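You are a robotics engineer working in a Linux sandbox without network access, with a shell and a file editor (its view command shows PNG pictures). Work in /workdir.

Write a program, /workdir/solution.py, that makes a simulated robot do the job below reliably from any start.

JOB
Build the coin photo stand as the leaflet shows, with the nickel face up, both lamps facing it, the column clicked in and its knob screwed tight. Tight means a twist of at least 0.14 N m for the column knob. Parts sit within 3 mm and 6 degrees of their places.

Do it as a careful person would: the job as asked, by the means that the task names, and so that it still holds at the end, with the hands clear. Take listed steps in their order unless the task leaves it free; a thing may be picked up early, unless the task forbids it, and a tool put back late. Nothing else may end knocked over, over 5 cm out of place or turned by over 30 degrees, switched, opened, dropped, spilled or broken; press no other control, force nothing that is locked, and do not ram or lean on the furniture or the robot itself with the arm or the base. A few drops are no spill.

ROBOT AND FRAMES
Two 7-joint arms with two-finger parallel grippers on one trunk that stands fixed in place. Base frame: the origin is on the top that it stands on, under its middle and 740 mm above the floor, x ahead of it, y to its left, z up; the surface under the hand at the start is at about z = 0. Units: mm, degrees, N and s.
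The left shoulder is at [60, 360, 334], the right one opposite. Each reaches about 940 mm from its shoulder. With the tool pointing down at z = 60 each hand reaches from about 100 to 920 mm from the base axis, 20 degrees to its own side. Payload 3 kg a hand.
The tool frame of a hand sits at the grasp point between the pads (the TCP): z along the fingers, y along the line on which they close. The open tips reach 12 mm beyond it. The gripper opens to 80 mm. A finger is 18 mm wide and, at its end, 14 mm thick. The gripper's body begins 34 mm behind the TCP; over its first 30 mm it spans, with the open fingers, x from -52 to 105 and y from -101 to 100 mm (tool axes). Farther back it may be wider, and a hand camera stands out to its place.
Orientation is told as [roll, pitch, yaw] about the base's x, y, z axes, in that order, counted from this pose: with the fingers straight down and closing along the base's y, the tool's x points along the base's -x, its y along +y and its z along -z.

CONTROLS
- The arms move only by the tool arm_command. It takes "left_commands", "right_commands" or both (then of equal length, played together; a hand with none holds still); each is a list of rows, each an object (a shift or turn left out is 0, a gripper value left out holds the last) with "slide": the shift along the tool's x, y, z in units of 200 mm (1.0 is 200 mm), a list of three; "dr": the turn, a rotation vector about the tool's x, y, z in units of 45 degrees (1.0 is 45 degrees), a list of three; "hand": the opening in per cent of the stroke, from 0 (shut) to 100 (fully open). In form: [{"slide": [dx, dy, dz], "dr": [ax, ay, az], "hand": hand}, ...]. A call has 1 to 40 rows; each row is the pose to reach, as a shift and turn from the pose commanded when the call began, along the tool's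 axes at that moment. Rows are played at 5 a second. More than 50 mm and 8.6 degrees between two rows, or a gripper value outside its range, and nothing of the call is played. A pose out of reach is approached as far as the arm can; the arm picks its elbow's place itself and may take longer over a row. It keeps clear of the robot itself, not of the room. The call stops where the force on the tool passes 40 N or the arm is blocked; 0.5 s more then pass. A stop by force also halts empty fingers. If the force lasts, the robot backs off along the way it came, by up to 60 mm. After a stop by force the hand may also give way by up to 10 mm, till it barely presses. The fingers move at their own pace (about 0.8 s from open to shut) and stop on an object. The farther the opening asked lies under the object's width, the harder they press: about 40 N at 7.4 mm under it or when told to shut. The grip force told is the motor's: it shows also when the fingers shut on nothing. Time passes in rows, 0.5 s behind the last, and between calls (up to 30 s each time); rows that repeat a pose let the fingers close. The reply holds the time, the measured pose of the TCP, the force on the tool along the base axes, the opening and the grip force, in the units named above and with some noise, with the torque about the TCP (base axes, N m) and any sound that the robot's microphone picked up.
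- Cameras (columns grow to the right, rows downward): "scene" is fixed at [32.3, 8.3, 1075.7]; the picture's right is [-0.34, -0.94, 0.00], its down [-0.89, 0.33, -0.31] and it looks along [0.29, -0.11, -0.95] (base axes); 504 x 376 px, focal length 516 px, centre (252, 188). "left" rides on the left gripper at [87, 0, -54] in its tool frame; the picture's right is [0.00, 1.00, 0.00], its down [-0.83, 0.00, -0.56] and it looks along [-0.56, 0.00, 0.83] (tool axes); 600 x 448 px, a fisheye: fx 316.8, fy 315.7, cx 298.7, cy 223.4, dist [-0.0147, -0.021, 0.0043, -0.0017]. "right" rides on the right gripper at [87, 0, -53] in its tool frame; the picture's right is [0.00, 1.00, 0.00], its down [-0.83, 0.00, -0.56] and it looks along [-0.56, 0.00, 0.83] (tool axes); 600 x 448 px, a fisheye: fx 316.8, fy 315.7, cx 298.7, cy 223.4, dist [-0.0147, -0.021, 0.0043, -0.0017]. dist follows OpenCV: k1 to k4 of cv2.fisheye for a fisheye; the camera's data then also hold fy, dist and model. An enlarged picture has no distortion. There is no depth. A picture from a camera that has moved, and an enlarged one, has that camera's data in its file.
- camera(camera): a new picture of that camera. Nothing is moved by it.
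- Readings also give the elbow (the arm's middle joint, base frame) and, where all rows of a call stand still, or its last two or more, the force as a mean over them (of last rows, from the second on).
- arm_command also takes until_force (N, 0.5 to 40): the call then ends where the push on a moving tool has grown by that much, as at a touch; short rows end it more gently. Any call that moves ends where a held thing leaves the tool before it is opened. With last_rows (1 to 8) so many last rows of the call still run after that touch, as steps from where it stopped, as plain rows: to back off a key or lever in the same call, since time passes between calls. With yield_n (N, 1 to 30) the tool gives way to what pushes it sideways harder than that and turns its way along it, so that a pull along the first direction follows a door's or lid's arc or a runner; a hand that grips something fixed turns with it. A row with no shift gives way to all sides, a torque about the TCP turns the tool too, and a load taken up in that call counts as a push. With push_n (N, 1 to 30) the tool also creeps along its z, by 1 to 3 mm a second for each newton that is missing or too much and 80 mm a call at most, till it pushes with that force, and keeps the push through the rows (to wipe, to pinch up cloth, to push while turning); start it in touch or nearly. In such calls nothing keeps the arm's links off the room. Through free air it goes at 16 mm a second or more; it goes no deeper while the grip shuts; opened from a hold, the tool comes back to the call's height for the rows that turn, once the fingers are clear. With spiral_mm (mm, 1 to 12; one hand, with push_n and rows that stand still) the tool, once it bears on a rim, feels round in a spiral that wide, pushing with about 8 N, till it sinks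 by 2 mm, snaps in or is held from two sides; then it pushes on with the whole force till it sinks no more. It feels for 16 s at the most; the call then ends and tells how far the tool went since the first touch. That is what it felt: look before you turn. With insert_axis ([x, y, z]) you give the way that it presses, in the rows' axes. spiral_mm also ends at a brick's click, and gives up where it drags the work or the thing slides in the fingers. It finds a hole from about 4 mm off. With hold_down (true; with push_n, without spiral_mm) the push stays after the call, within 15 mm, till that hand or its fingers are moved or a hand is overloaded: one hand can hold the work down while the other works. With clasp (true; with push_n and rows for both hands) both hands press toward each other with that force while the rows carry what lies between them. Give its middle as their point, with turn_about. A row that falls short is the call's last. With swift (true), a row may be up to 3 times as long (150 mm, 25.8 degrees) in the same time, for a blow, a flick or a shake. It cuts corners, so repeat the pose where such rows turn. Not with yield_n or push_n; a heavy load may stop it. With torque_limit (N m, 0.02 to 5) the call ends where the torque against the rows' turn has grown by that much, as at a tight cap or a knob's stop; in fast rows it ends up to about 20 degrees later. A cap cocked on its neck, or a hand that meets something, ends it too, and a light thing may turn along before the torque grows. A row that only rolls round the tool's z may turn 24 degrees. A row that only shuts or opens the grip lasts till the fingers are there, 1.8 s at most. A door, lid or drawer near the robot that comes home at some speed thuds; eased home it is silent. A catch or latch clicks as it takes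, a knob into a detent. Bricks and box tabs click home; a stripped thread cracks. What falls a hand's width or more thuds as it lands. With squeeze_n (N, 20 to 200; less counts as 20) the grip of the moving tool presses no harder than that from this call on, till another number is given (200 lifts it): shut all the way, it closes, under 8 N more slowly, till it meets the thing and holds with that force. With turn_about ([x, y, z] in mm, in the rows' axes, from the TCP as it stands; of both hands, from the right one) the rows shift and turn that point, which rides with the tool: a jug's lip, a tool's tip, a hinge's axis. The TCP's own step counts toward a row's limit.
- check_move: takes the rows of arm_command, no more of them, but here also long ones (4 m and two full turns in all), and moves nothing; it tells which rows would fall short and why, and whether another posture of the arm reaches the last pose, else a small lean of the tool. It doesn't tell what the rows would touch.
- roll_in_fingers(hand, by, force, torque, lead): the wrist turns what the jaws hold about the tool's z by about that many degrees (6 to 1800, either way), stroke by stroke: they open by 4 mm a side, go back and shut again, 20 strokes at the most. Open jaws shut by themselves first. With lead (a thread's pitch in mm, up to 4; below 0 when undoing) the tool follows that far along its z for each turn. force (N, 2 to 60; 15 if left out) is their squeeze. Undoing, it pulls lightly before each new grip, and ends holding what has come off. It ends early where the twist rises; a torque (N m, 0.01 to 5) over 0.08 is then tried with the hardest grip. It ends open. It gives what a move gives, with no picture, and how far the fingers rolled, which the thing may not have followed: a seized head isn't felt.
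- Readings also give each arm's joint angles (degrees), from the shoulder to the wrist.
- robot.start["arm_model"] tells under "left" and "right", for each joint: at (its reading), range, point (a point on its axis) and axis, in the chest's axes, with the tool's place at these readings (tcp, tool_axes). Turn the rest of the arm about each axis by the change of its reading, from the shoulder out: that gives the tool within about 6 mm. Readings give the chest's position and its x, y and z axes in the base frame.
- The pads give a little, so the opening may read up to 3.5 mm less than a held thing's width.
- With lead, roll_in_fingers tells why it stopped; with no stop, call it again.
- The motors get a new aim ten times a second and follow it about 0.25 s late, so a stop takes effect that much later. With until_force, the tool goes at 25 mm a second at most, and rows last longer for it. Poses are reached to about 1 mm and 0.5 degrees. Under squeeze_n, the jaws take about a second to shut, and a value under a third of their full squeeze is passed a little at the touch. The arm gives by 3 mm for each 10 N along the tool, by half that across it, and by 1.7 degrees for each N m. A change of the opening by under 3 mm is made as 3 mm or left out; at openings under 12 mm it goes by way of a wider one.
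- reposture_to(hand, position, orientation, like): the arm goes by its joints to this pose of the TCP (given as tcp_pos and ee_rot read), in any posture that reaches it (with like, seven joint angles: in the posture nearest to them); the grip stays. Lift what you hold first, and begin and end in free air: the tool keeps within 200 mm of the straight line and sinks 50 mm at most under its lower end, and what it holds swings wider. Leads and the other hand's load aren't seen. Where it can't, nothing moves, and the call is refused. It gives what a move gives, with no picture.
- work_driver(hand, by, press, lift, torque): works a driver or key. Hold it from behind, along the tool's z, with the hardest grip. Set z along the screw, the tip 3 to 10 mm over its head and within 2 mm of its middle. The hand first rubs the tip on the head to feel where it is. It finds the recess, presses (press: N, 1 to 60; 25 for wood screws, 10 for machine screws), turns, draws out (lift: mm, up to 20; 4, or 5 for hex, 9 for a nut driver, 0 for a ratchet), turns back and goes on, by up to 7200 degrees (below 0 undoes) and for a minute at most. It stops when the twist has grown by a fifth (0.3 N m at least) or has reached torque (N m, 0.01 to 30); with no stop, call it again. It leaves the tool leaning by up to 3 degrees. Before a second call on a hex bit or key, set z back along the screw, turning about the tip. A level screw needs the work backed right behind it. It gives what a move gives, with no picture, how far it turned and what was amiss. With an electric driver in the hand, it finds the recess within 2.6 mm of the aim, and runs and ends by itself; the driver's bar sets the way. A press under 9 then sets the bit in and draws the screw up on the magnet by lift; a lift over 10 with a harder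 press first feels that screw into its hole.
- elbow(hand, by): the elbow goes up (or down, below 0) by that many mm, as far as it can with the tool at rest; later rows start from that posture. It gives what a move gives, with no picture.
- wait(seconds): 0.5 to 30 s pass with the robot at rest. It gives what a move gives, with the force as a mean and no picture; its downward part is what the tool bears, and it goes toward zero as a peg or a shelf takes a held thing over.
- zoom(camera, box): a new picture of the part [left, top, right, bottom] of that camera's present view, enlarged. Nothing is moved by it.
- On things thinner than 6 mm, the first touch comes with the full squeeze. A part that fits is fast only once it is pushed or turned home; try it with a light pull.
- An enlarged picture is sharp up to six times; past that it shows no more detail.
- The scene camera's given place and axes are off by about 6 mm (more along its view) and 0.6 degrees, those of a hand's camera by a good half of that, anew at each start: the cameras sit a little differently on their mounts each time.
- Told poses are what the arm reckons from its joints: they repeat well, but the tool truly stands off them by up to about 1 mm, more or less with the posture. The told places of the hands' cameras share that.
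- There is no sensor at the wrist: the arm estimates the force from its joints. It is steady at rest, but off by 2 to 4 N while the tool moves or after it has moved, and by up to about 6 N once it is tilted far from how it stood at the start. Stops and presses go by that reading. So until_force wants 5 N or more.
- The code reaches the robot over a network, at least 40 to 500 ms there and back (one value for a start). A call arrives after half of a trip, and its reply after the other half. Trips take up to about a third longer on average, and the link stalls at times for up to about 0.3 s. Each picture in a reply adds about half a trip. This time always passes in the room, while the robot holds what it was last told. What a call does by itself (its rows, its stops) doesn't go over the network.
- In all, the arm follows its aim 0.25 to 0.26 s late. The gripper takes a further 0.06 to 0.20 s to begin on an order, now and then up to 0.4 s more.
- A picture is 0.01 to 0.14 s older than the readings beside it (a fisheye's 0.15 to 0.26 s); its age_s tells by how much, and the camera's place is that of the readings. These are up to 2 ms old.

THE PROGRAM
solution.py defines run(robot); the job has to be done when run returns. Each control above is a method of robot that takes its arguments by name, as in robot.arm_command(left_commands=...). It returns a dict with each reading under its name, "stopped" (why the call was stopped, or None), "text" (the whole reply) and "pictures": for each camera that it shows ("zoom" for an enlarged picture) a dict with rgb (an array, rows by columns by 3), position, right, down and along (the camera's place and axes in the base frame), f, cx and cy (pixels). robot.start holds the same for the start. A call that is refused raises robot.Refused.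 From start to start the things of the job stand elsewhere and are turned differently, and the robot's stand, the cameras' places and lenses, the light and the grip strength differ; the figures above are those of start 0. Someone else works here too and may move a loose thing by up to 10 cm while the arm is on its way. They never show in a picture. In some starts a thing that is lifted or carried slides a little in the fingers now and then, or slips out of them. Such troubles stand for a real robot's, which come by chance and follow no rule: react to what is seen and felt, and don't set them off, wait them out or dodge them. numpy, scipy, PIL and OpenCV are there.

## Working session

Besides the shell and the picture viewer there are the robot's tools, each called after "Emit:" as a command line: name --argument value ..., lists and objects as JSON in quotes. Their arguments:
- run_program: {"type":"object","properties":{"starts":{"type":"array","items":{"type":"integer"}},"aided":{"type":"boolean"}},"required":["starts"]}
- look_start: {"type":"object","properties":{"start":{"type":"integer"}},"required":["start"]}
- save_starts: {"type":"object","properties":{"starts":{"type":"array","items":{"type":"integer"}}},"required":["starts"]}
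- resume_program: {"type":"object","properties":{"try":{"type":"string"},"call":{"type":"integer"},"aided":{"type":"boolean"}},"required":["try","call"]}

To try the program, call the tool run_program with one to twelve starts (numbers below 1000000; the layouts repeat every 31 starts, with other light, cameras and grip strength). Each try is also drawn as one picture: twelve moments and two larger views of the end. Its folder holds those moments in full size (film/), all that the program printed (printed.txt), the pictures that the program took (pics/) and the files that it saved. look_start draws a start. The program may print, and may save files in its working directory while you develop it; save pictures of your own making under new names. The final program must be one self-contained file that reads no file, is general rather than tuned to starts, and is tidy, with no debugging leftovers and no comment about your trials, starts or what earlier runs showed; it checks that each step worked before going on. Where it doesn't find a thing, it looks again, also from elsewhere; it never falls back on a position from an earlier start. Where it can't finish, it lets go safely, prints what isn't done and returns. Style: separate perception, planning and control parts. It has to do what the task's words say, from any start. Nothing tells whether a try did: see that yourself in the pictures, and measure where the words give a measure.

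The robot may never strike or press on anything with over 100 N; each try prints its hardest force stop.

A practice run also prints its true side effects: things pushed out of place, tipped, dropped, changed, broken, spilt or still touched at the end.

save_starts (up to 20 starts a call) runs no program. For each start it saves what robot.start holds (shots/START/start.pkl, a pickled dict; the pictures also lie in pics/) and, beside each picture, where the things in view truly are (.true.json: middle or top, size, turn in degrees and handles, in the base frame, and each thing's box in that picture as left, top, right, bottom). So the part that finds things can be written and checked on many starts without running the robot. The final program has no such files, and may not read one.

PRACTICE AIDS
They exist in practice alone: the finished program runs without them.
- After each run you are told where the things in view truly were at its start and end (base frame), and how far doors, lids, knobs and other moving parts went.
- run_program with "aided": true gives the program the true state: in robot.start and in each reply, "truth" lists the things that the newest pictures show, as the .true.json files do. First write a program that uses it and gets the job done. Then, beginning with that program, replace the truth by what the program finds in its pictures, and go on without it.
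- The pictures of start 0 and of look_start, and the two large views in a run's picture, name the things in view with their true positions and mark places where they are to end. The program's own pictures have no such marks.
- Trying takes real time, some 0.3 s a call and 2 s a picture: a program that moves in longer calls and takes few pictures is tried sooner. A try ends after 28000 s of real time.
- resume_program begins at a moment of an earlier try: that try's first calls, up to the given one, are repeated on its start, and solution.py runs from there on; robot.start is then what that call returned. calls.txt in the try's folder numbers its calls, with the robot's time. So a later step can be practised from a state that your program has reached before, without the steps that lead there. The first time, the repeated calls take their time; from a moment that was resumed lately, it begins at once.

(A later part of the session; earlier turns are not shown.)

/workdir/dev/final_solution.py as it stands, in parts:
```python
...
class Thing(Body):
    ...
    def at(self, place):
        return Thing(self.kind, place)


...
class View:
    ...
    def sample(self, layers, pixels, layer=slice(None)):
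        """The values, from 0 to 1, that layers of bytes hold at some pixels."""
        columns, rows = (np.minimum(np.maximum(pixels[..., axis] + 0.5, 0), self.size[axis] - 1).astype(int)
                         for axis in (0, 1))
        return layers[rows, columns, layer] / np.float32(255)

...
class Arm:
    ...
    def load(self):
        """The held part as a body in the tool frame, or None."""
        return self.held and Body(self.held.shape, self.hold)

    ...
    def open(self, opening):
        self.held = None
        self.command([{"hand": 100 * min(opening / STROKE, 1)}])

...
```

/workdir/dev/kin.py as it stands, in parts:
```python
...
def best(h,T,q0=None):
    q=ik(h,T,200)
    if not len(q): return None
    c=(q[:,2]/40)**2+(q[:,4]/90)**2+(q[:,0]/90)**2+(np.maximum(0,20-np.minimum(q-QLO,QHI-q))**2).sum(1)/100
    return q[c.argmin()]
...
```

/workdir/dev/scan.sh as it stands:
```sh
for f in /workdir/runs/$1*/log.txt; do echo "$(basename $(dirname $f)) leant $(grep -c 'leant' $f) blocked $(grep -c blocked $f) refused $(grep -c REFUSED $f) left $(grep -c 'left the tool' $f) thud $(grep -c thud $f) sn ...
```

```bash
cd /workdir && sh dev/scan.sh 054 && cp -r src dev/src_bak_054 && python3 dev/final.py && cp dev/final_solution.py solution.py && grep -n "open(\|note\|pickle\|_tb\|truth\|print(" solution.py | grep -v "arm.open\|\.open(" ; grep -n "#" solution.py | grep -v "# ====" | cut -c1-170; sed -n 1,40p solution.py
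```

```text
054_start6200 leant 0 blocked 0 refused 0 left 1 thud 0 snap 1 tight 1 maxF 10/26
054_start6201 leant 0 blocked 0 refused 1 left 0 thud 0 snap 1 tight 1 maxF 11/28
054_start6203 leant 0 blocked 0 refused 2 left 0 thud 0 snap 1 tight 1 maxF 8/29
054_start6210 leant 0 blocked 0 refused 0 left 1 thud 1 snap 1 tight 1 maxF 8/28
054_start6219 leant 0 blocked 0 refused 0 left 0 thud 0 snap 1 tight 1 maxF 10/30
054_start6220 leant 0 blocked 0 refused 0 left 0 thud 0 snap 1 tight 1 maxF 9/28
unused def run
undefined [] 2550 lines
1990:    def open(self, opening):
2230:        print(f"Trying again: {error}.")
2546:        print("The stand is built.")
2549:        print(f"Stopped: {error}. Not done: {', '.join(undone)}.")
20:# Geometry
264:# The things of the job
285:    symmetry: int = 1           # in how many headings it is the same
287:    rare_rests: tuple = ()      # those that it takes only after a fall
288:    reversible: bool = False    # whether it is the same upside down
290:    mark: tuple = ()            # the radius of a circle that one face shows, and which: 1 upper, -1 lower
291:    seats: tuple = ()           # its places in the frame of the stand's base
292:    entry: int = 0              # the way from the first touch down to the seat
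293:    thread: float = 0.0         # the part of that way which it has to be screwed
294:    drop: float = 0.0           # how far over a seat that bears no push it is let go
295:    push: float = 20.0          # the most force that it is pushed home with
297:    bulk: Shape | None = None   # what to keep clear of, where that is more than the shape
328:        self.views = []         # those that show it at this place
415:FASTENED = (COLUMN, KNOB)       # these have to be clicked in or screwed down
434:NEAREST_WALL = -490.0       # the right arm takes up the room as far as here
436:# The camera's post and the arms' feet, with the margin that the robot keeps round them.
452:# Perception: pictures and edges
455:# For each colour, against the table's wood: mean and spread of log(R/G), log(B/G), log brightness.
668:# Perception: finding things
815:    elif kind is LEAFLET:       # its colour also fills the space behind it
851:# Perception: measuring things from near
854:GRAZING = 0.25      # the sine of the angle under which a glossy face shows its surroundings
936:                between = -0.9 + 0.65 * max(0, place[2, 1])     # a face that looks up gets more light
1038:# Planning: the arms' kinematics
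1051:# Balls that cover an arm: the joint that carries each, its centre there and its radius.
1132:# Planning: free space, grasps and routes
1136:EITHER = dict.fromkeys(SIDES, 0)        # the arms that may be used, each with its cost
1138:HANDS_APART = 170.0     # from where a hand comes to take a part from the other
1139:# The room above the table that may be taken by anything, and by a loose part.
1211:        self.clicked = False        # whether the column was last heard to click in
1212:        self.failures = []          # the grasps that failed in the present step, each with its penalty
1818:# Control: one arm
1822:FAST, SLOW, CREEP, FEEL = 30.0, 5.0, 1.5, 0.5       # mm for each row of a move
1823:GIVE = 0.35                                         # mm by which an arm yields to each newton
1852:        self.held = self.hold = self.width = None       # the part in the fingers, its pose there, its width
1854:        self.slack = 0.0        # how far a push has left the robot's own aim under the commanded pose
2030:# Control: looking round
2034:# Places of the left tool (x, y, yaw, pitch) from which its camera overlooks the table.
2122:        for thing in world.things:      # the views from above have shown all things off by the same way
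2191:# Control: the job
2196:LIGHT, GENTLE, FIRM = 8.0, 14.0, 36.0       # pushes, in newtons
2207:        self.grasp = None       # the grasp that the hand is at or on its way to
2208:        self.lost = None        # a thing that was found missing from its place
"""Builds the coin photo stand from its leaflet with two arms and their hand cameras.

The file has five parts: geometry, the shapes of the things, perception, planning and control.
Lengths are in mm, angles in degrees, poses are 4 x 4 matrices in the robot's base frame.
"""
import itertools
from collections import Counter
from contextlib import contextmanager, suppress
from dataclasses import dataclass
from functools import cached_property, lru_cache
from typing import NamedTuple

import cv2
import numpy as np
from numpy.linalg import inv as inverse
from scipy import ndimage
from scipy.spatial.transform import Rotation

# ======================================================================================
# Geometry
# ======================================================================================

X, Y, Z = np.eye(3)


def pose(position=(0, 0, 0), rotation=np.eye(3)):
    matrix = np.eye(4)
    matrix[:3, :3], matrix[:3, 3] = rotation, position
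    return matrix


def shift(x=0.0, y=0.0, z=0.0):
    return pose((x, y, z))


def turn(axis, degrees=1.0):
    return pose(rotation=cv2.Rodrigues(np.radians(degrees) * np.asarray(axis, float))[0])


def transform(matrix, points):
```

Emit:
run_program --starts '[26,27,28,29,30]'

```text
start 26: the program ran to its end; ended at 826 s after 514 calls; force stops 0; side effects: none; picture: runs/055_start26/film.png
truly, at the start (base frame, mm): photo stand base middle [362.0, 40.0, 20.0], turned -87.0 degrees; coin stage middle [247.0, 247.0, 18.0], turned -104.0 degrees; nickel capsule middle [308.0, 355.0, 13.0], turned -62.0 degrees; diffuser tube middle [396.0, 214.0, 28.0], turned 58.0 degrees; plug-in lamp middle [301.0, 439.0, 36.0], turned 82.0 degrees; plug-in lamp middle [426.0, 396.0, 44.0], turned -79.0 degrees; height spacer middle [317.0, -317.0, 46.0], turned 2.0 degrees; camera arm middle [356.0, -163.0, 18.0], turned 173.0 degrees; macro camera middle [224.0, -193.0, 49.0], turned 34.0 degrees; square column middle [410.0, -172.0, 80.0], turned -91.0 degrees; column knob middle [220.0, -283.0, 18.0], turned -120.0 degrees; stage parts board middle [335.0, 295.0, 11.0], turned -90.0 degrees; photo stand leaflet middle [609.0, -19.0, 133.0], turned -84.0 degrees; camera parts board middle [339.0, -236.0, 14.0], turned -91.0 degrees
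truly, at the end (base frame, mm): photo stand base middle [363.0, 40.0, 20.0], turned -87.0 degrees; coin stage middle [341.0, 40.0, 28.0], turned -74.0 degrees; nickel capsule middle [341.0, 40.0, 39.0], turned -42.0 degrees; diffuser tube middle [341.0, 38.0, 44.0], turned 58.0 degrees; plug-in lamp middle [337.0, 105.0, 46.0], turned 3.0 degrees; plug-in lamp middle [344.0, -27.0, 46.0], turned -177.0 degrees; height spacer middle [417.0, 43.0, 78.0], turned 3.0 degrees; camera arm middle [378.0, 41.0, 125.0], turned -87.0 degrees; macro camera middle [341.0, 39.0, 129.0], turned 178.0 degrees; column knob middle [417.0, 43.0, 146.0], turned 18.0 degrees
Trying again: the macro camera is not where it was.
The stand is built.

start 27: the program ran to its end; ended at 1120 s after 677 calls; force stops 0; side effects: none; picture: runs/055_start27/film.png
truly, at the start (base frame, mm): photo stand base middle [304.0, 79.0, 20.0], turned 1.0 degrees; coin stage middle [235.0, 252.0, 18.0], turned 117.0 degrees; nickel capsule middle [301.0, 354.0, 13.0], turned -32.0 degrees; diffuser tube middle [386.0, 275.0, 28.0], turned -130.0 degrees; plug-in lamp middle [284.0, 398.0, 44.0], turned -176.0 degrees; plug-in lamp middle [422.0, 200.0, 44.0], turned -107.0 degrees; height spacer middle [488.0, -78.0, 16.0], turned -32.0 degrees; camera arm middle [308.0, -135.0, 18.0], turned 61.0 degrees; macro camera middle [137.0, -160.0, 19.0], turned 99.0 degrees; square column middle [401.0, -167.0, 80.0], turned -92.0 degrees; column knob middle [203.0, -232.0, 16.0], turned -39.0 degrees; photo stand leaflet middle [616.0, -39.0, 133.0], turned -94.0 degrees; stage parts board middle [335.0, 295.0, 11.0], turned -90.0 degrees; camera parts board middle [330.0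, -230.0, 14.0], turned -92.0 degrees
truly, at the end (base frame, mm): photo stand base middle [304.0, 80.0, 20.0], turned 1.0 degrees; coin stage middle [304.0, 58.0, 28.0], turned 28.0 degrees; nickel capsule middle [304.0, 57.0, 39.0], turned -2.0 degrees; diffuser tube middle [304.0, 57.0, 44.0], turned 21.0 degrees; plug-in lamp middle [370.0, 58.0, 46.0], turned -89.0 degrees; plug-in lamp middle [238.0, 57.0, 46.0], turned 91.0 degrees; height spacer middle [304.0, 134.0, 78.0], turned 90.0 degrees; camera arm middle [303.0, 95.0, 125.0], turned 0.0 degrees; macro camera middle [303.0, 58.0, 130.0], turned 87.0 degrees; column knob middle [303.0, 135.0, 146.0], turned 101.0 degrees
Trying again: the macro camera is not where it was.
The stand is built.

start 28: the program ran to its end; ended at 1155 s after 726 calls; force stops 0; side effects: none; picture: runs/055_start28/film.png
truly, at the start (base frame, mm): photo stand base middle [258.0, 49.0, 20.0], turned 3.0 degrees; coin stage middle [236.0, 237.0, 18.0], turned -159.0 degrees; nickel capsule middle [259.0, 437.0, 5.0], turned 22.0 degrees; diffuser tube middle [335.0, 240.0, 28.0], turned -90.0 degrees; plug-in lamp middle [250.0, 331.0, 44.0], turned 35.0 degrees; plug-in lamp middle [388.0, 343.0, 44.0], turned -114.0 degrees; height spacer middle [464.0, -321.0, 16.0], turned 72.0 degrees; camera arm middle [272.0, -168.0, 18.0], turned -9.0 degrees; macro camera middle [287.0, -308.0, 49.0], turned -171.0 degrees; square column middle [355.0, -155.0, 80.0], turned -90.0 degrees; column knob middle [201.0, -249.0, 18.0], turned -60.0 degrees; photo stand leaflet middle [555.0, 134.0, 133.0], turned -82.0 degrees; camera parts board middle [285.0, -220.0, 14.0], turned -90.0 degrees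; stage parts board middle [285.0, 295.0, 11.0], turned -90.0 degrees
truly, at the end (base frame, mm): photo stand base middle [258.0, 49.0, 20.0], turned 3.0 degrees; coin stage middle [259.0, 28.0, 28.0], turned -50.0 degrees; nickel capsule middle [259.0, 28.0, 39.0], turned -51.0 degrees; diffuser tube middle [259.0, 28.0, 44.0], turned -94.0 degrees; plug-in lamp middle [194.0, 24.0, 46.0], turned 93.0 degrees; plug-in lamp middle [325.0, 31.0, 46.0], turned -87.0 degrees; height spacer middle [255.0, 104.0, 78.0], turned -87.0 degrees; camera arm middle [257.0, 64.0, 125.0], turned 3.0 degrees; macro camera middle [259.0, 28.0, 130.0], turned -167.0 degrees; column knob middle [255.0, 104.0, 146.0], turned 126.0 degrees
Trying again: the camera arm is not where it was.
Trying again: the base is not where it was.
Trying again: the arm finds no way there.
The stand is built.

start 29: the program ran to its end; ended at 1443 s after 653 calls; force stops 0; side effects: none; picture: runs/055_start29/film.png
truly, at the start (base frame, mm): photo stand base middle [356.0, 48.0, 20.0], turned -89.0 degrees; coin stage middle [250.0, 217.0, 18.0], turned 56.0 degrees; nickel capsule middle [307.0, 351.0, 13.0], turned 35.0 degrees; diffuser tube middle [389.0, 289.0, 28.0], turned 82.0 degrees; plug-in lamp middle [314.0, 426.0, 36.0], turned -50.0 degrees; plug-in lamp middle [483.0, 232.0, 8.0], turned -80.0 degrees; height spacer middle [404.0, -126.0, 46.0], turned -175.0 degrees; camera arm middle [331.0, -160.0, 18.0], turned 174.0 degrees; macro camera middle [341.0, -328.0, 49.0], turned 53.0 degrees; square column middle [407.0, -168.0, 80.0], turned -89.0 degrees; photo stand leaflet middle [603.0, 54.0, 133.0], turned -97.0 degrees; camera parts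 board middle [339.0, -234.0, 14.0], turned -89.0 degrees; stage parts board middle [335.0, 295.0, 11.0], turned -90.0 degrees
truly, at the end (base frame, mm): photo stand base middle [356.0, 48.0, 20.0], turned -89.0 degrees; coin stage middle [333.0, 48.0, 28.0], turned 71.0 degrees; nickel capsule middle [333.0, 47.0, 39.0], turned 42.0 degrees; diffuser tube middle [333.0, 48.0, 44.0], turned -158.0 degrees; plug-in lamp middle [334.0, -18.0, 46.0], turned -180.0 degrees; plug-in lamp middle [333.0, 114.0, 46.0], turned 1.0 degrees; height spacer middle [411.0, 49.0, 78.0], turned 91.0 degrees; camera arm middle [371.0, 48.0, 125.0], turned -90.0 degrees; macro camera middle [334.0, 48.0, 130.0], turned 98.0 degrees; column knob middle [411.0, 49.0, 146.0], turned -56.0 degrees
Trying again: the fingers met something.
Trying again: the fingers met something.
Trying again: the knob is not where it was.
The stand is built.

start 30: the program ran to its end; ended at 918 s after 476 calls; force stops 0; side effects: none; picture: runs/055_start30/film.png
truly, at the start (base frame, mm): photo stand base middle [373.0, 37.0, 20.0], turned -90.0 degrees; coin stage middle [259.0, 223.0, 18.0], turned -112.0 degrees; nickel capsule middle [347.0, 376.0, 13.0], turned 69.0 degrees; diffuser tube middle [374.0, 279.0, 28.0], turned 95.0 degrees; plug-in lamp middle [286.0, 411.0, 36.0], turned 84.0 degrees; plug-in lamp middle [419.0, 365.0, 44.0], turned 63.0 degrees; height spacer middle [236.0, -186.0, 46.0], turned 83.0 degrees; camera arm middle [327.0, -335.0, 17.0], turned 102.0 degrees; macro camera middle [240.0, -115.0, 49.0], turned 127.0 degrees; square column middle [405.0, -155.0, 80.0], turned -90.0 degrees; column knob middle [217.0, -304.0, 18.0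], turned 39.0 degrees; photo stand leaflet middle [620.0, 91.0, 133.0], turned -103.0 degrees; camera parts board middle [335.0, -220.0, 14.0], turned -90.0 degrees; stage parts board middle [336.0, 275.0, 11.0], turned -93.0 degrees
truly, at the end (base frame, mm): photo stand base middle [373.0, 37.0, 20.0], turned -90.0 degrees; coin stage middle [352.0, 37.0, 28.0], turned 38.0 degrees; nickel capsule middle [353.0, 37.0, 39.0], turned -126.0 degrees; diffuser tube middle [352.0, 38.0, 44.0], turned 21.0 degrees; plug-in lamp middle [352.0, 103.0, 46.0], turned 0.0 degrees; plug-in lamp middle [351.0, -29.0, 46.0], turned 180.0 degrees; height spacer middle [428.0, 37.0, 78.0], turned -1.0 degrees; camera arm middle [389.0, 37.0, 125.0], turned -90.0 degrees; macro camera middle [352.0, 37.0, 129.0], turned -114.0 degrees; column knob middle [428.0, 37.0, 146.0], turned -170.0 degrees
The stand is built.
```

```bash
cd /workdir && cmp solution.py dev/final_solution.py && cat > dev/meas.py <<'E'
import numpy as np,sys
def check(name,base,centre,lamps,column,arm):
    x,y,a=base; c,s=np.cos(np.radians(a)),np.sin(np.radians(a)); at=lambda u,v:np.array([x+c*u-s*v,y+s*u+c*v])
    d=[np.hypot(*(np.array(p)-at(0,-22))) for p in centre]+[np.hypot(*(np.array(p)-at(0,55))) for p in column]+[np.hypot(*(np.array(arm[:2])-at(0,15)))]
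    w=lambda t:abs((t+180)%360-180); t=[w(arm[2]-a)]
    for l in lamps:
        k=min((1,-1),key=lambda k:np.hypot(*(np.array(l[:2])-at(66*k,-22)))); d.append(np.hypot(*(np.array(l[:2])-at(66*k,-22)))); t.append(w(l[2]-(a-90*k)))
    print(name,'worst offset %.1f mm, worst turn %.0f deg'%(max(d),max(t)))
if __name__=='__main__':
    check(26,(363,40,-87),[(341,40),(341,40),(341,38),(341,39)],[(337,105,3),(344,-27,-177)],[(417,43),(417,43)],(378,41,-87))
    check(27,(304,80,1),[(304,58),(304,57),(304,57),(303,58)],[(370,58,-89),(238,57,91)],[(304,134),(303,135)],(303,95,0))
    check(28,(258,49,3),[(259,28)],[(194,24,93),(325,31,-87)],[(255,104)],(257,64,3))
    check(29,(356,48,-89),[(333,48),(333,47),(334,48)],[(334,-18,-180),(333,114,1)],[(411,49)],(371,48,-90))
    check(30,(373,37,-90),[(352,37),(353,37),(352,38)],[(352,103,0),(351,-29,180)],[(428,37)],(389,37,-90))
E
python3 dev/meas.py; ls runs/055_start29; ls runs/055_start29/pics | wc -l; ls runs/055_start29/pics | head -60 | tr '\n' ' '; ls runs/055_start29/film
```

```text
26 worst offset 1.2 mm, worst turn 0 deg
27 worst offset 1.4 mm, worst turn 1 deg
28 worst offset 1.0 mm, worst turn 0 deg
29 worst offset 1.2 mm, worst turn 1 deg
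30 worst offset 2.0 mm, worst turn 0 deg
calls.txt
film
film.png
pics
printed.txt
solution.py
378
000_left.json 000_left.png 000_right.json 000_right.png 000_scene.json 000_scene.png 004_right.json 004_right.png 012_left.json 012_left.png 019_left.json 019_left.png 024_left.json 024_left.png 028_left.json 028_left.png 037_right.json 037_right.png 044_right.json 044_right.png 049_right.json 049_right.png 052_right.json 052_right.png 058_right.json 058_right.png 059_zoom.json 059_zoom.png 065_right.json 065_right.png 066_zoom.json 066_zoom.png 070_right.json 070_right.png 071_zoom.json 071_zoom.png 081_left.json 081_left.png 082_zoom.json 082_zoom.png 086_left.json 086_left.png 087_zoom.json 087_zoom.png 092_left.json 092_left.png 093_zoom.json 093_zoom.png 104_right.json 104_right.png 105_zoom.json 105_zoom.png 110_right.json 110_right.png 111_zoom.json 111_zoom.png 120_right.json 120_right.png 121_zoom.json 121_zoom.png 00_0s.png
01_36s.png
02_101s.png
03_149s.png
04_212s.png
05_339s.png
06_472s.png
07_742s.png
08_871s.png
09_1019s.png
10_1292s.png
11_1443s.png
```

View /workdir/runs/055_start29/film.png

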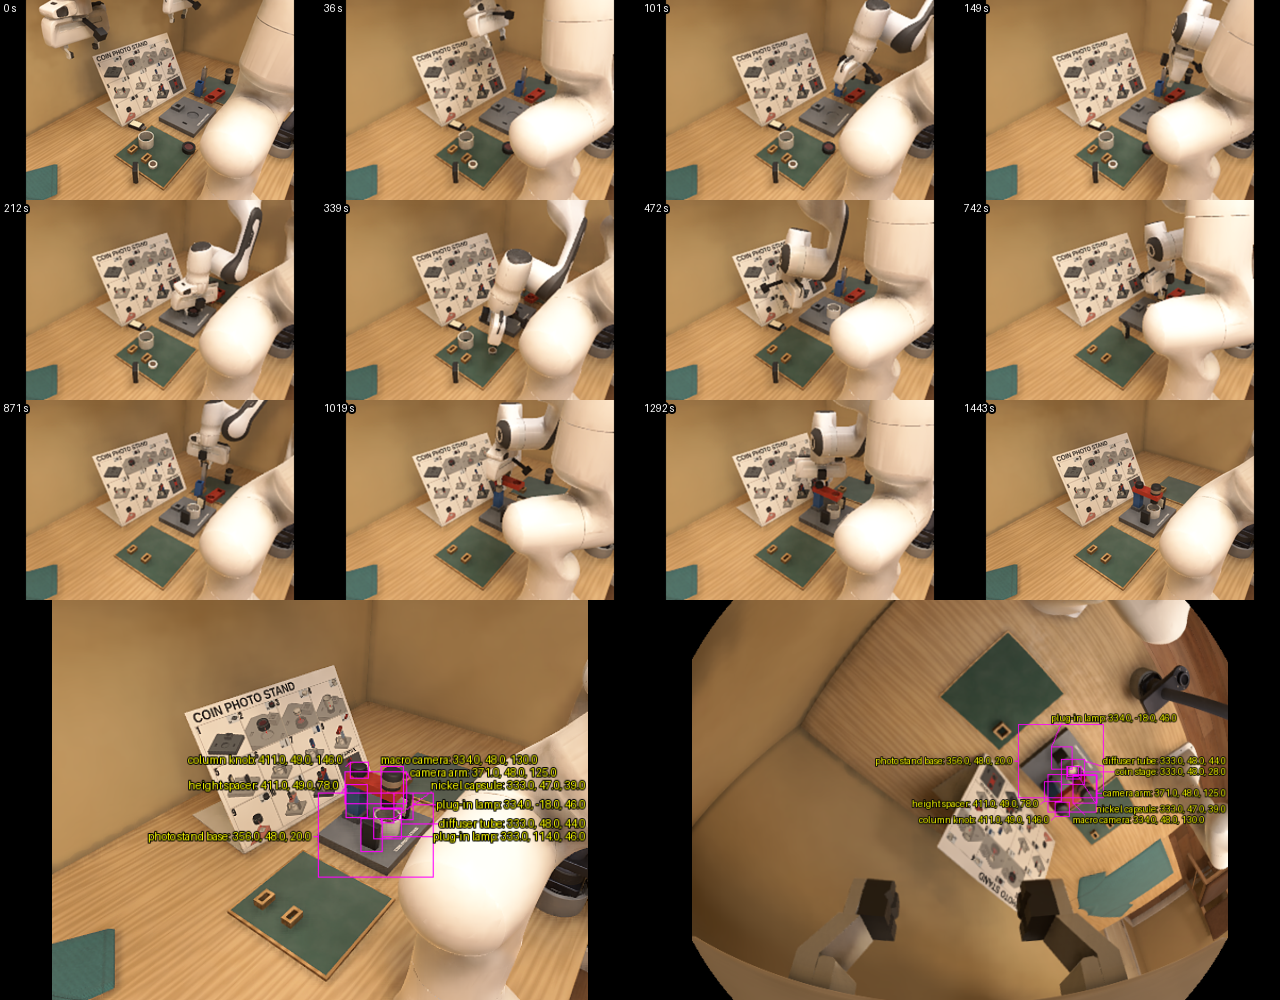

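```bash
cd /workdir && cat runs/055_start29/pics/121_zoom.json | head -c 500; echo; cat > dev/coin.py <<'E'
import sys,glob,json,cv2,numpy as np
ims=[]
for a in sys.argv[1:]:
    r,x,y=a.split(','); p=np.array([float(x),float(y),44]); best=[]
    for f in sorted(glob.glob(f'/workdir/runs/{r}/pics/*_zoom.json')):
        j=json.load(open(f)); d=p-j['position']; z=d@j['along']
        u,v=j['cx']+j['f']*(d@j['right'])/z,j['cy']+j['f']*(d@j['down'])/z; im=cv2.imread(f[:-4]+'png'); k=j['f']/z
        if z>0 and np.hypot(u-im.shape[1]/2,v-im.shape[0]/2)/k<6 and im.shape[1]/k<80: best.append(im)
    im=cv2.resize(best[min(len(best)-1,int(__import__('os').environ.get('N',99)))],(240,240)); cv2.putText(im,r[9:],(4,18),0,.6,(0,255,255),2); ims.append(im)
cv2.imwrite('/workdir/dev/coin.png',np.hstack(ims))
E
N=2 python3 dev/coin.py 055_start26,341,40 055_start27,304,57 055_start28,259,28 055_start29,333,47 055_start30,353,37; python3 -c "
import random; s=random.sample(range(10000,1000000),6); print(s,[x%31 for x in s])"
```

```text
{"position": [407.9, 4.9, 125.4], "right": [-0.4888, -0.8725, 0.0008], "down": [-0.7194, 0.4035, 0.5654], "along": [-0.4937, 0.2758, -0.8248], "f": 504.7, "cx": 308.2, "cy": 106.0, "age_s": 0.172}
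[735580, 437521, 176232, 23418, 458213, 748317] [12, 18, 28, 13, 2, 8]
```

View /workdir/dev/coin.png

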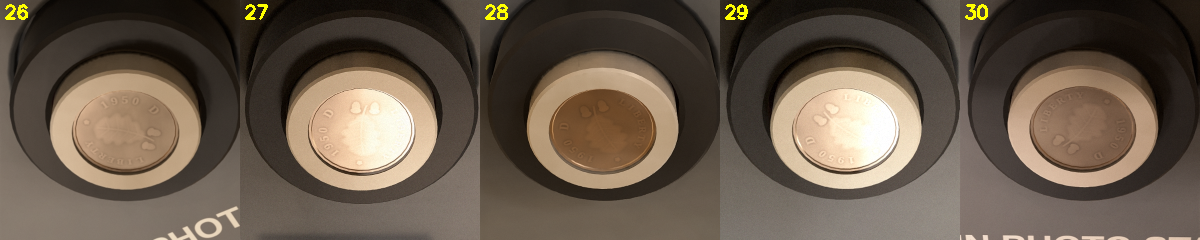

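Emit:
run_program --starts '[735580,437521,176232,23418,458213,748317]'

```text
start 735580: the program ran to its end; ended at 996 s after 625 calls; force stops 0; side effects: none; picture: runs/056_start735580/film.png
truly, at the start (base frame, mm): photo stand base middle [365.0, -56.0, 20.0], turned -93.0 degrees; coin stage middle [239.0, 131.0, 18.0], turned 44.0 degrees; nickel capsule middle [239.0, 308.0, 10.0], turned -71.0 degrees; diffuser tube middle [330.0, 121.0, 28.0], turned -67.0 degrees; plug-in lamp middle [308.0, 219.0, 44.0], turned -126.0 degrees; plug-in lamp middle [419.0, 212.0, 44.0], turned -146.0 degrees; height spacer middle [280.0, -455.0, 16.0], turned 61.0 degrees; camera arm middle [342.0, -304.0, 18.0], turned 15.0 degrees; macro camera middle [255.0, -275.0, 49.0], turned -2.0 degrees; square column middle [405.0, -230.0, 80.0], turned -88.0 degrees; column knob middle [253.0, -351.0, 18.0], turned 115.0 degrees; photo stand leaflet middle [610.0, -109.0, 133.0], turned -99.0 degrees; camera parts board middle [337.0, -298.0, 14.0], turned -88.0 degrees
truly, at the end (base frame, mm): photo stand base middle [365.0, -56.0, 20.0], turned -93.0 degrees; coin stage middle [343.0, -55.0, 28.0], turned -46.0 degrees; nickel capsule middle [343.0, -55.0, 39.0], turned -44.0 degrees; diffuser tube middle [343.0, -55.0, 44.0], turned -5.0 degrees; plug-in lamp middle [346.0, 11.0, 46.0], turned -3.0 degrees; plug-in lamp middle [339.0, -121.0, 46.0], turned 177.0 degrees; height spacer middle [420.0, -60.0, 78.0], turned 177.0 degrees; camera arm middle [380.0, -56.0, 125.0], turned -95.0 degrees; macro camera middle [343.0, -53.0, 129.0], turned 98.0 degrees; column knob middle [420.0, -59.0, 146.0], turned -156.0 degrees
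Trying again: the arm finds no way there.
Trying again: the diffuser tube is not where it was.
The stand is built.

start 437521: the program ran to its end; ended at 1045 s after 616 calls; force stops 0; side effects: none; picture: runs/056_start437521/film.png
truly, at the start (base frame, mm): photo stand base middle [343.0, -37.0, 20.0], turned -168.0 degrees; coin stage middle [231.0, 172.0, 18.0], turned -31.0 degrees; nickel capsule middle [220.0, 307.0, 10.0], turned -69.0 degrees; diffuser tube middle [373.0, 221.0, 28.0], turned 134.0 degrees; plug-in lamp middle [293.0, 286.0, 16.0], turned 115.0 degrees; plug-in lamp middle [437.0, 263.0, 44.0], turned 79.0 degrees; height spacer middle [421.0, -305.0, 46.0], turned 127.0 degrees; camera arm middle [330.0, -240.0, 18.0], turned 0.0 degrees; macro camera middle [348.0, -454.0, 19.0], turned 179.0 degrees; square column middle [405.0, -205.0, 80.0], turned -90.0 degrees; column knob middle [241.0, -286.0, 18.0], turned -91.0 degrees; photo stand leaflet middle [628.0, -17.0, 133.0], turned -95.0 degrees; camera parts board middle [335.0, -270.0, 14.0], turned -90.0 degrees
truly, at the end (base frame, mm): photo stand base middle [343.0, -37.0, 20.0], turned -168.0 degrees; coin stage middle [339.0, -15.0, 28.0], turned -94.0 degrees; nickel capsule middle [339.0, -14.0, 39.0], turned 5.0 degrees; diffuser tube middle [339.0, -15.0, 44.0], turned -79.0 degrees; plug-in lamp middle [403.0, -2.0, 46.0], turned -78.0 degrees; plug-in lamp middle [274.0, -29.0, 46.0], turned 102.0 degrees; height spacer middle [354.0, -90.0, 78.0], turned 102.0 degrees; camera arm middle [346.0, -52.0, 125.0], turned -169.0 degrees; macro camera middle [339.0, -15.0, 129.0], turned -112.0 degrees; square column middle [354.0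, -91.0, 78.0], turned -168.0 degrees; column knob middle [354.0, -91.0, 146.0], turned -4.0 degrees
Trying again: the camera arm is not where it was.
The stand is built.

start 176232: the program ran to its end; ended at 1037 s after 645 calls; force stops 0; side effects: none; picture: runs/056_start176232/film.png
truly, at the start (base frame, mm): photo stand base middle [258.0, 49.0, 20.0], turned 3.0 degrees; coin stage middle [236.0, 237.0, 18.0], turned -159.0 degrees; nickel capsule middle [259.0, 437.0, 5.0], turned 22.0 degrees; diffuser tube middle [335.0, 240.0, 28.0], turned -90.0 degrees; plug-in lamp middle [250.0, 331.0, 44.0], turned 35.0 degrees; plug-in lamp middle [388.0, 343.0, 44.0], turned -114.0 degrees; height spacer middle [464.0, -321.0, 16.0], turned 72.0 degrees; camera arm middle [272.0, -168.0, 18.0], turned -9.0 degrees; macro camera middle [287.0, -308.0, 49.0], turned -171.0 degrees; square column middle [355.0, -155.0, 80.0], turned -90.0 degrees; column knob middle [201.0, -249.0, 18.0], turned -60.0 degrees; photo stand leaflet middle [555.0, 134.0, 133.0], turned -82.0 degrees; stage parts board middle [285.0, 295.0, 11.0], turned -90.0 degrees; camera parts board middle [285.0, -220.0, 14.0], turned -90.0 degrees
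truly, at the end (base frame, mm): photo stand base middle [258.0, 49.0, 20.0], turned 3.0 degrees; coin stage middle [260.0, 27.0, 28.0], turned 99.0 degrees; nickel capsule middle [260.0, 27.0, 39.0], turned -49.0 degrees; diffuser tube middle [261.0, 28.0, 44.0], turned 143.0 degrees; plug-in lamp middle [194.0, 23.0, 46.0], turned 93.0 degrees; plug-in lamp middle [325.0, 31.0, 46.0], turned -87.0 degrees; height spacer middle [255.0, 104.0, 78.0], turned -87.0 degrees; camera arm middle [257.0, 64.0, 125.0], turned 3.0 degrees; macro camera middle [259.0, 28.0, 130.0], turned -107.0 degrees; column knob middle [255.0, 104.0, 146.0], turned -57.0 degrees
Trying again: the coin stage is not where it was.
The stand is built.

start 23418: the program ran to its end; ended at 933 s after 503 calls; force stops 0; side effects: none; picture: runs/056_start23418/film.png
truly, at the start (base frame, mm): photo stand base middle [354.0, 28.0, 20.0], turned 82.0 degrees; coin stage middle [229.0, 267.0, 18.0], turned 84.0 degrees; nickel capsule middle [306.0, 313.0, 13.0], turned 146.0 degrees; diffuser tube middle [343.0, 246.0, 28.0], turned 11.0 degrees; plug-in lamp middle [332.0, 372.0, 44.0], turned 106.0 degrees; plug-in lamp middle [401.0, 367.0, 44.0], turned 72.0 degrees; height spacer middle [313.0, -325.0, 46.0], turned -70.0 degrees; camera arm middle [330.0, -190.0, 18.0], turned 0.0 degrees; macro camera middle [424.0, -277.0, 49.0], turned -89.0 degrees; square column middle [405.0, -155.0, 80.0], turned -90.0 degrees; photo stand leaflet middle [584.0, 155.0, 133.0], turned -94.0 degrees; stage parts board middle [329.0, 284.0, 11.0], turned -89.0 degrees; camera parts board middle [335.0, -220.0, 14.0], turned -90.0 degrees
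truly, at the end (base frame, mm): photo stand base middle [354.0, 28.0, 20.0], turned 82.0 degrees; coin stage middle [376.0, 24.0, 28.0], turned 90.0 degrees; nickel capsule middle [377.0, 24.0, 39.0], turned 152.0 degrees; diffuser tube middle [376.0, 25.0, 44.0], turned 138.0 degrees; plug-in lamp middle [385.0, 90.0, 46.0], turned -8.0 degrees; plug-in lamp middle [366.0, -41.0, 46.0], turned 172.0 degrees; height spacer middle [299.0, 36.0, 78.0], turned 172.0 degrees; camera arm middle [339.0, 30.0, 125.0], turned 81.0 degrees; macro camera middle [376.0, 24.0, 129.0], turned 6.0 degrees; column knob middle [299.0, 36.0, 146.0], turned 62.0 degrees
The stand is built.

start 458213: the program ran to its end; ended at 993 s after 519 calls; force stops 0; side effects: none; picture: runs/056_start458213/film.png
truly, at the start (base frame, mm): photo stand base middle [318.0, 35.0, 20.0], turned 38.0 degrees; coin stage middle [286.0, 270.0, 18.0], turned -85.0 degrees; nickel capsule middle [231.0, 353.0, 13.0], turned 71.0 degrees; diffuser tube middle [353.0, 241.0, 28.0], turned 89.0 degrees; plug-in lamp middle [233.0, 470.0, 18.0], turned 178.0 degrees; plug-in lamp middle [440.0, 409.0, 36.0], turned -179.0 degrees; height spacer middle [273.0, -168.0, 46.0], turned -157.0 degrees; camera arm middle [327.0, -201.0, 18.0], turned -2.0 degrees; macro camera middle [349.0, -301.0, 49.0], turned -1.0 degrees; square column middle [404.0, -169.0, 80.0], turned -92.0 degrees; column knob middle [220.0, -227.0, 18.0], turned -115.0 degrees; photo stand leaflet middle [573.0, -17.0, 133.0], turned -89.0 degrees; camera parts board middle [331.0, -231.0, 14.0], turned -92.0 degrees; stage parts board middle [335.0, 295.0, 11.0], turned -90.0 degrees
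truly, at the end (base frame, mm): photo stand base middle [318.0, 35.0, 20.0], turned 38.0 degrees; coin stage middle [331.0, 18.0, 28.0], turned 73.0 degrees; nickel capsule middle [331.0, 17.0, 39.0], turned -40.0 degrees; diffuser tube middle [331.0, 18.0, 44.0], turned 158.0 degrees; plug-in lamp middle [279.0, -22.0, 46.0], turned 128.0 degrees; plug-in lamp middle [383.0, 58.0, 46.0], turned -52.0 degrees; height spacer middle [284.0, 79.0, 78.0], turned 128.0 degrees; camera arm middle [308.0, 47.0, 125.0], turned 37.0 degrees; macro camera middle [330.0, 18.0, 130.0], turned 51.0 degrees; column knob middle [284.0, 79.0, 146.0], turned -20.0 degrees
The stand is built.

start 748317: the program ran to its end; ended at 776 s after 484 calls; force stops 0; side effects: none; picture: runs/056_start748317/film.png
truly, at the start (base frame, mm): photo stand base middle [320.0, 67.0, 20.0], turned -175.0 degrees; coin stage middle [236.0, 221.0, 18.0], turned 59.0 degrees; nickel capsule middle [243.0, 315.0, 13.0], turned 45.0 degrees; diffuser tube middle [356.0, 277.0, 28.0], turned -169.0 degrees; plug-in lamp middle [262.0, 418.0, 36.0], turned 3.0 degrees; plug-in lamp middle [310.0, 192.0, 44.0], turned 154.0 degrees; height spacer middle [160.0, -81.0, 38.0], turned 180.0 degrees; camera arm middle [318.0, -130.0, 18.0], turned 177.0 degrees; macro camera middle [349.0, -308.0, 49.0], turned 60.0 degrees; square column middle [405.0, -155.0, 80.0], turned -90.0 degrees; column knob middle [242.0, -308.0, 18.0], turned -14.0 degrees; photo stand leaflet middle [628.0, 51.0, 133.0], turned -83.0 degrees; stage parts board middle [335.0, 295.0, 11.0], turned -90.0 degrees; camera parts board middle [335.0, -220.0, 14.0], turned -90.0 degrees
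truly, at the end (base frame, mm): photo stand base middle [320.0, 67.0, 20.0], turned -175.0 degrees; coin stage middle [319.0, 89.0, 28.0], turned 78.0 degrees; nickel capsule middle [318.0, 89.0, 39.0], turned -40.0 degrees; diffuser tube middle [319.0, 89.0, 44.0], turned -60.0 degrees; plug-in lamp middle [253.0, 84.0, 46.0], turned 95.0 degrees; plug-in lamp middle [384.0, 94.0, 46.0], turned -85.0 degrees; height spacer middle [325.0, 12.0, 78.0], turned 5.0 degrees; camera arm middle [322.0, 52.0, 125.0], turned -175.0 degrees; macro camera middle [319.0, 88.0, 130.0], turned -41.0 degrees; column knob middle [325.0, 12.0, 146.0], turned -47.0 degrees
The stand is built.
```

```bash
cd /workdir/dev && python3 - <<'E'
from meas import check
check(735580,(365,-56,-93),[(343,-55),(343,-53)],[(346,11,-3),(339,-121,177)],[(420,-60),(420,-59)],(380,-56,-95))
check(437521,(343,-37,-168),[(339,-15),(339,-14)],[(403,-2,-78),(274,-29,102)],[(354,-90),(354,-91)],(346,-52,-169))
check(176232,(258,49,3),[(260,27),(261,28),(259,28)],[(194,23,93),(325,31,-87)],[(255,104)],(257,64,3))
check(23418,(354,28,82),[(376,24),(377,24),(376,25)],[(385,90,-8),(366,-41,172)],[(299,36)],(339,30,81))
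check(458213,(318,35,38),[(331,18),(331,17),(330,18)],[(279,-22,128),(383,58,-52)],[(284,79)],(308,47,37))
check(748317,(320,67,-175),[(319,89),(318,89),(319,88)],[(253,84,95),(384,94,-85)],[(325,12)],(322,52,-175))
E
N=2 python3 coin.py 056_start735580,343,-55 056_start437521,339,-14 056_start176232,260,27 056_start23418,377,24 056_start458213,331,17 056_start748317,318,89
python3 - <<'E'
import glob,cv2,numpy as np
tiles=[]
for d in sorted(glob.glob('/workdir/runs/05[56]_*')):
    C=[l.split() for l in open(d+'/calls.txt') if l[0].isdigit()]; N=[c[3] for c in C]
    cams=[i for i,n in enumerate(N) if n=='camera']; bare=[i+1>=len(N) or N[i+1]!='zoom' for i in cams]
    for k in range(12,len(cams)-1):
        if bare[k] and bare[k+1] and not bare[k-1]:
            a,b=cams[k-1],cams[k]; print(d[-15:],C[a][0],C[b][0],''.join(n[0] for n in N[a-30:a]),'|',''.join(n[0] for n in N[a:b+1]))
            for i in (a,b):
                im=cv2.resize(cv2.imread(glob.glob(f'{d}/pics/{int(C[i][0]):03d}_*.png')[0]),(400,299)); cv2.putText(im,d.split('start')[1]+':'+C[i][0],(4,18),0,.6,(0,255,255),2); tiles.append(im)
tiles+=[0*tiles[0]]*(-len(tiles)%4)
cv2.imwrite('ev.png',np.vstack([np.hstack(tiles[i:i+4]) for i in range(0,len(tiles),4)]))
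E
```

```text
735580 worst offset 1.8 mm, worst turn 2 deg
437521 worst offset 1.6 mm, worst turn 1 deg
176232 worst offset 2.1 mm, worst turn 0 deg
23418 worst offset 1.5 mm, worst turn 1 deg
458213 worst offset 1.6 mm, worst turn 1 deg
748317 worst offset 1.3 mm, worst turn 0 deg
uns/055_start26 438 450 aawawczzawczzraaraaraaarwczarw | czaaaaaaarrwcTraceback (most recent call last):
  File "<stdin>", line 10, in <module>
IndexError: list index out of range
```

View /workdir/dev/coin.png

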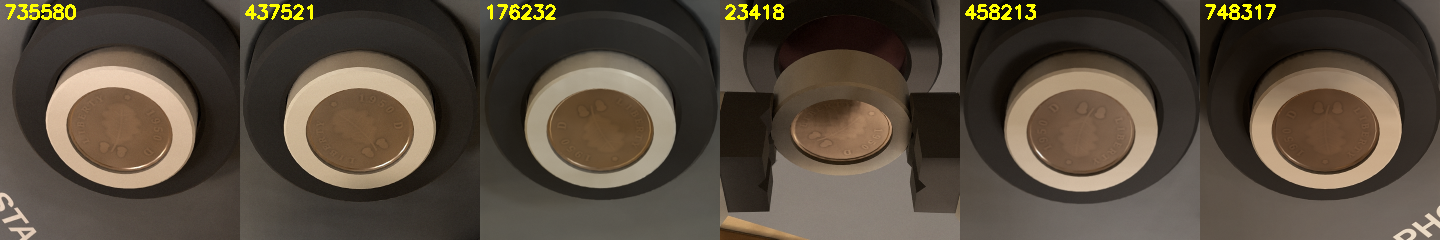

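View /workdir/dev/ev.png

```text
The path /workdir/dev/ev.png does not exist. Please provide a valid path.
```

```bash
cd /workdir/dev && python3 - <<'E'
import glob,cv2,numpy as np
tiles=[]
for d in sorted(glob.glob('/workdir/runs/05[56]_*')):
    C=[l.split() for l in open(d+'/calls.txt') if l[0].isdigit()]; N=[c[3] for c in C]
    F=[f for f in sorted(glob.glob(d+'/pics/*.png')) if 'zoom' not in f and '/000_' not in f]
    cams=[i for i,n in enumerate(N) if n=='camera']; bare=[i+1>=len(N) or N[i+1]!='zoom' for i in cams]; assert len(F)==len(cams),(d,len(F),len(cams))
    for k in range(12,len(cams)-1):
        if bare[k] and bare[k+1] and not bare[k-1]:
            a,b=cams[k-1],cams[k]; print(d.split('start')[1],C[a][0],C[b][0],''.join(n[0] for n in N[a-40:a]),'|',''.join(n[0] for n in N[a:b+1]))
            for i in (k-1,k):
                im=cv2.resize(cv2.imread(F[i]),(400,299)); cv2.putText(im,d.split('start')[1]+':'+C[cams[i]][0],(4,18),0,.6,(0,255,255),2); tiles.append(im)
tiles+=[0*tiles[0]]*(-len(tiles)%4)
cv2.imwrite('ev.png',np.vstack([np.hstack(tiles[i:i+4]) for i in range(0,len(tiles),4)]))
E
```

```text
26 438 450 rwczzawczzaawawczzawczzraaraaraaarwczarw | czaaaaaaarrwc
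27 600 607 raaarrrrrrrwczarrrrwczaaaaarwczzaawaaarw | czrrrrwc
28 423 428 rwczaaaaarrrwczzawczzaaawaaawczrrwczarrw | czrrwc
29 537 542 rwczarrwczaaaaarrwczzawczzaaawaaawczrrrw | czrrwc
176232 87 92 rwczrrwczrrrrrrwczrwczrrwczrrrrrrrwczarw | czrrwc
437521 422 435 zarwczaaaaarrrwczzawczzaaawaaawczrwczarw | czaaaaaraarrwc
735580 209 213 zawczzaaawczrwczarwczaaaaarrarrwczrwczrw | czrwc
```

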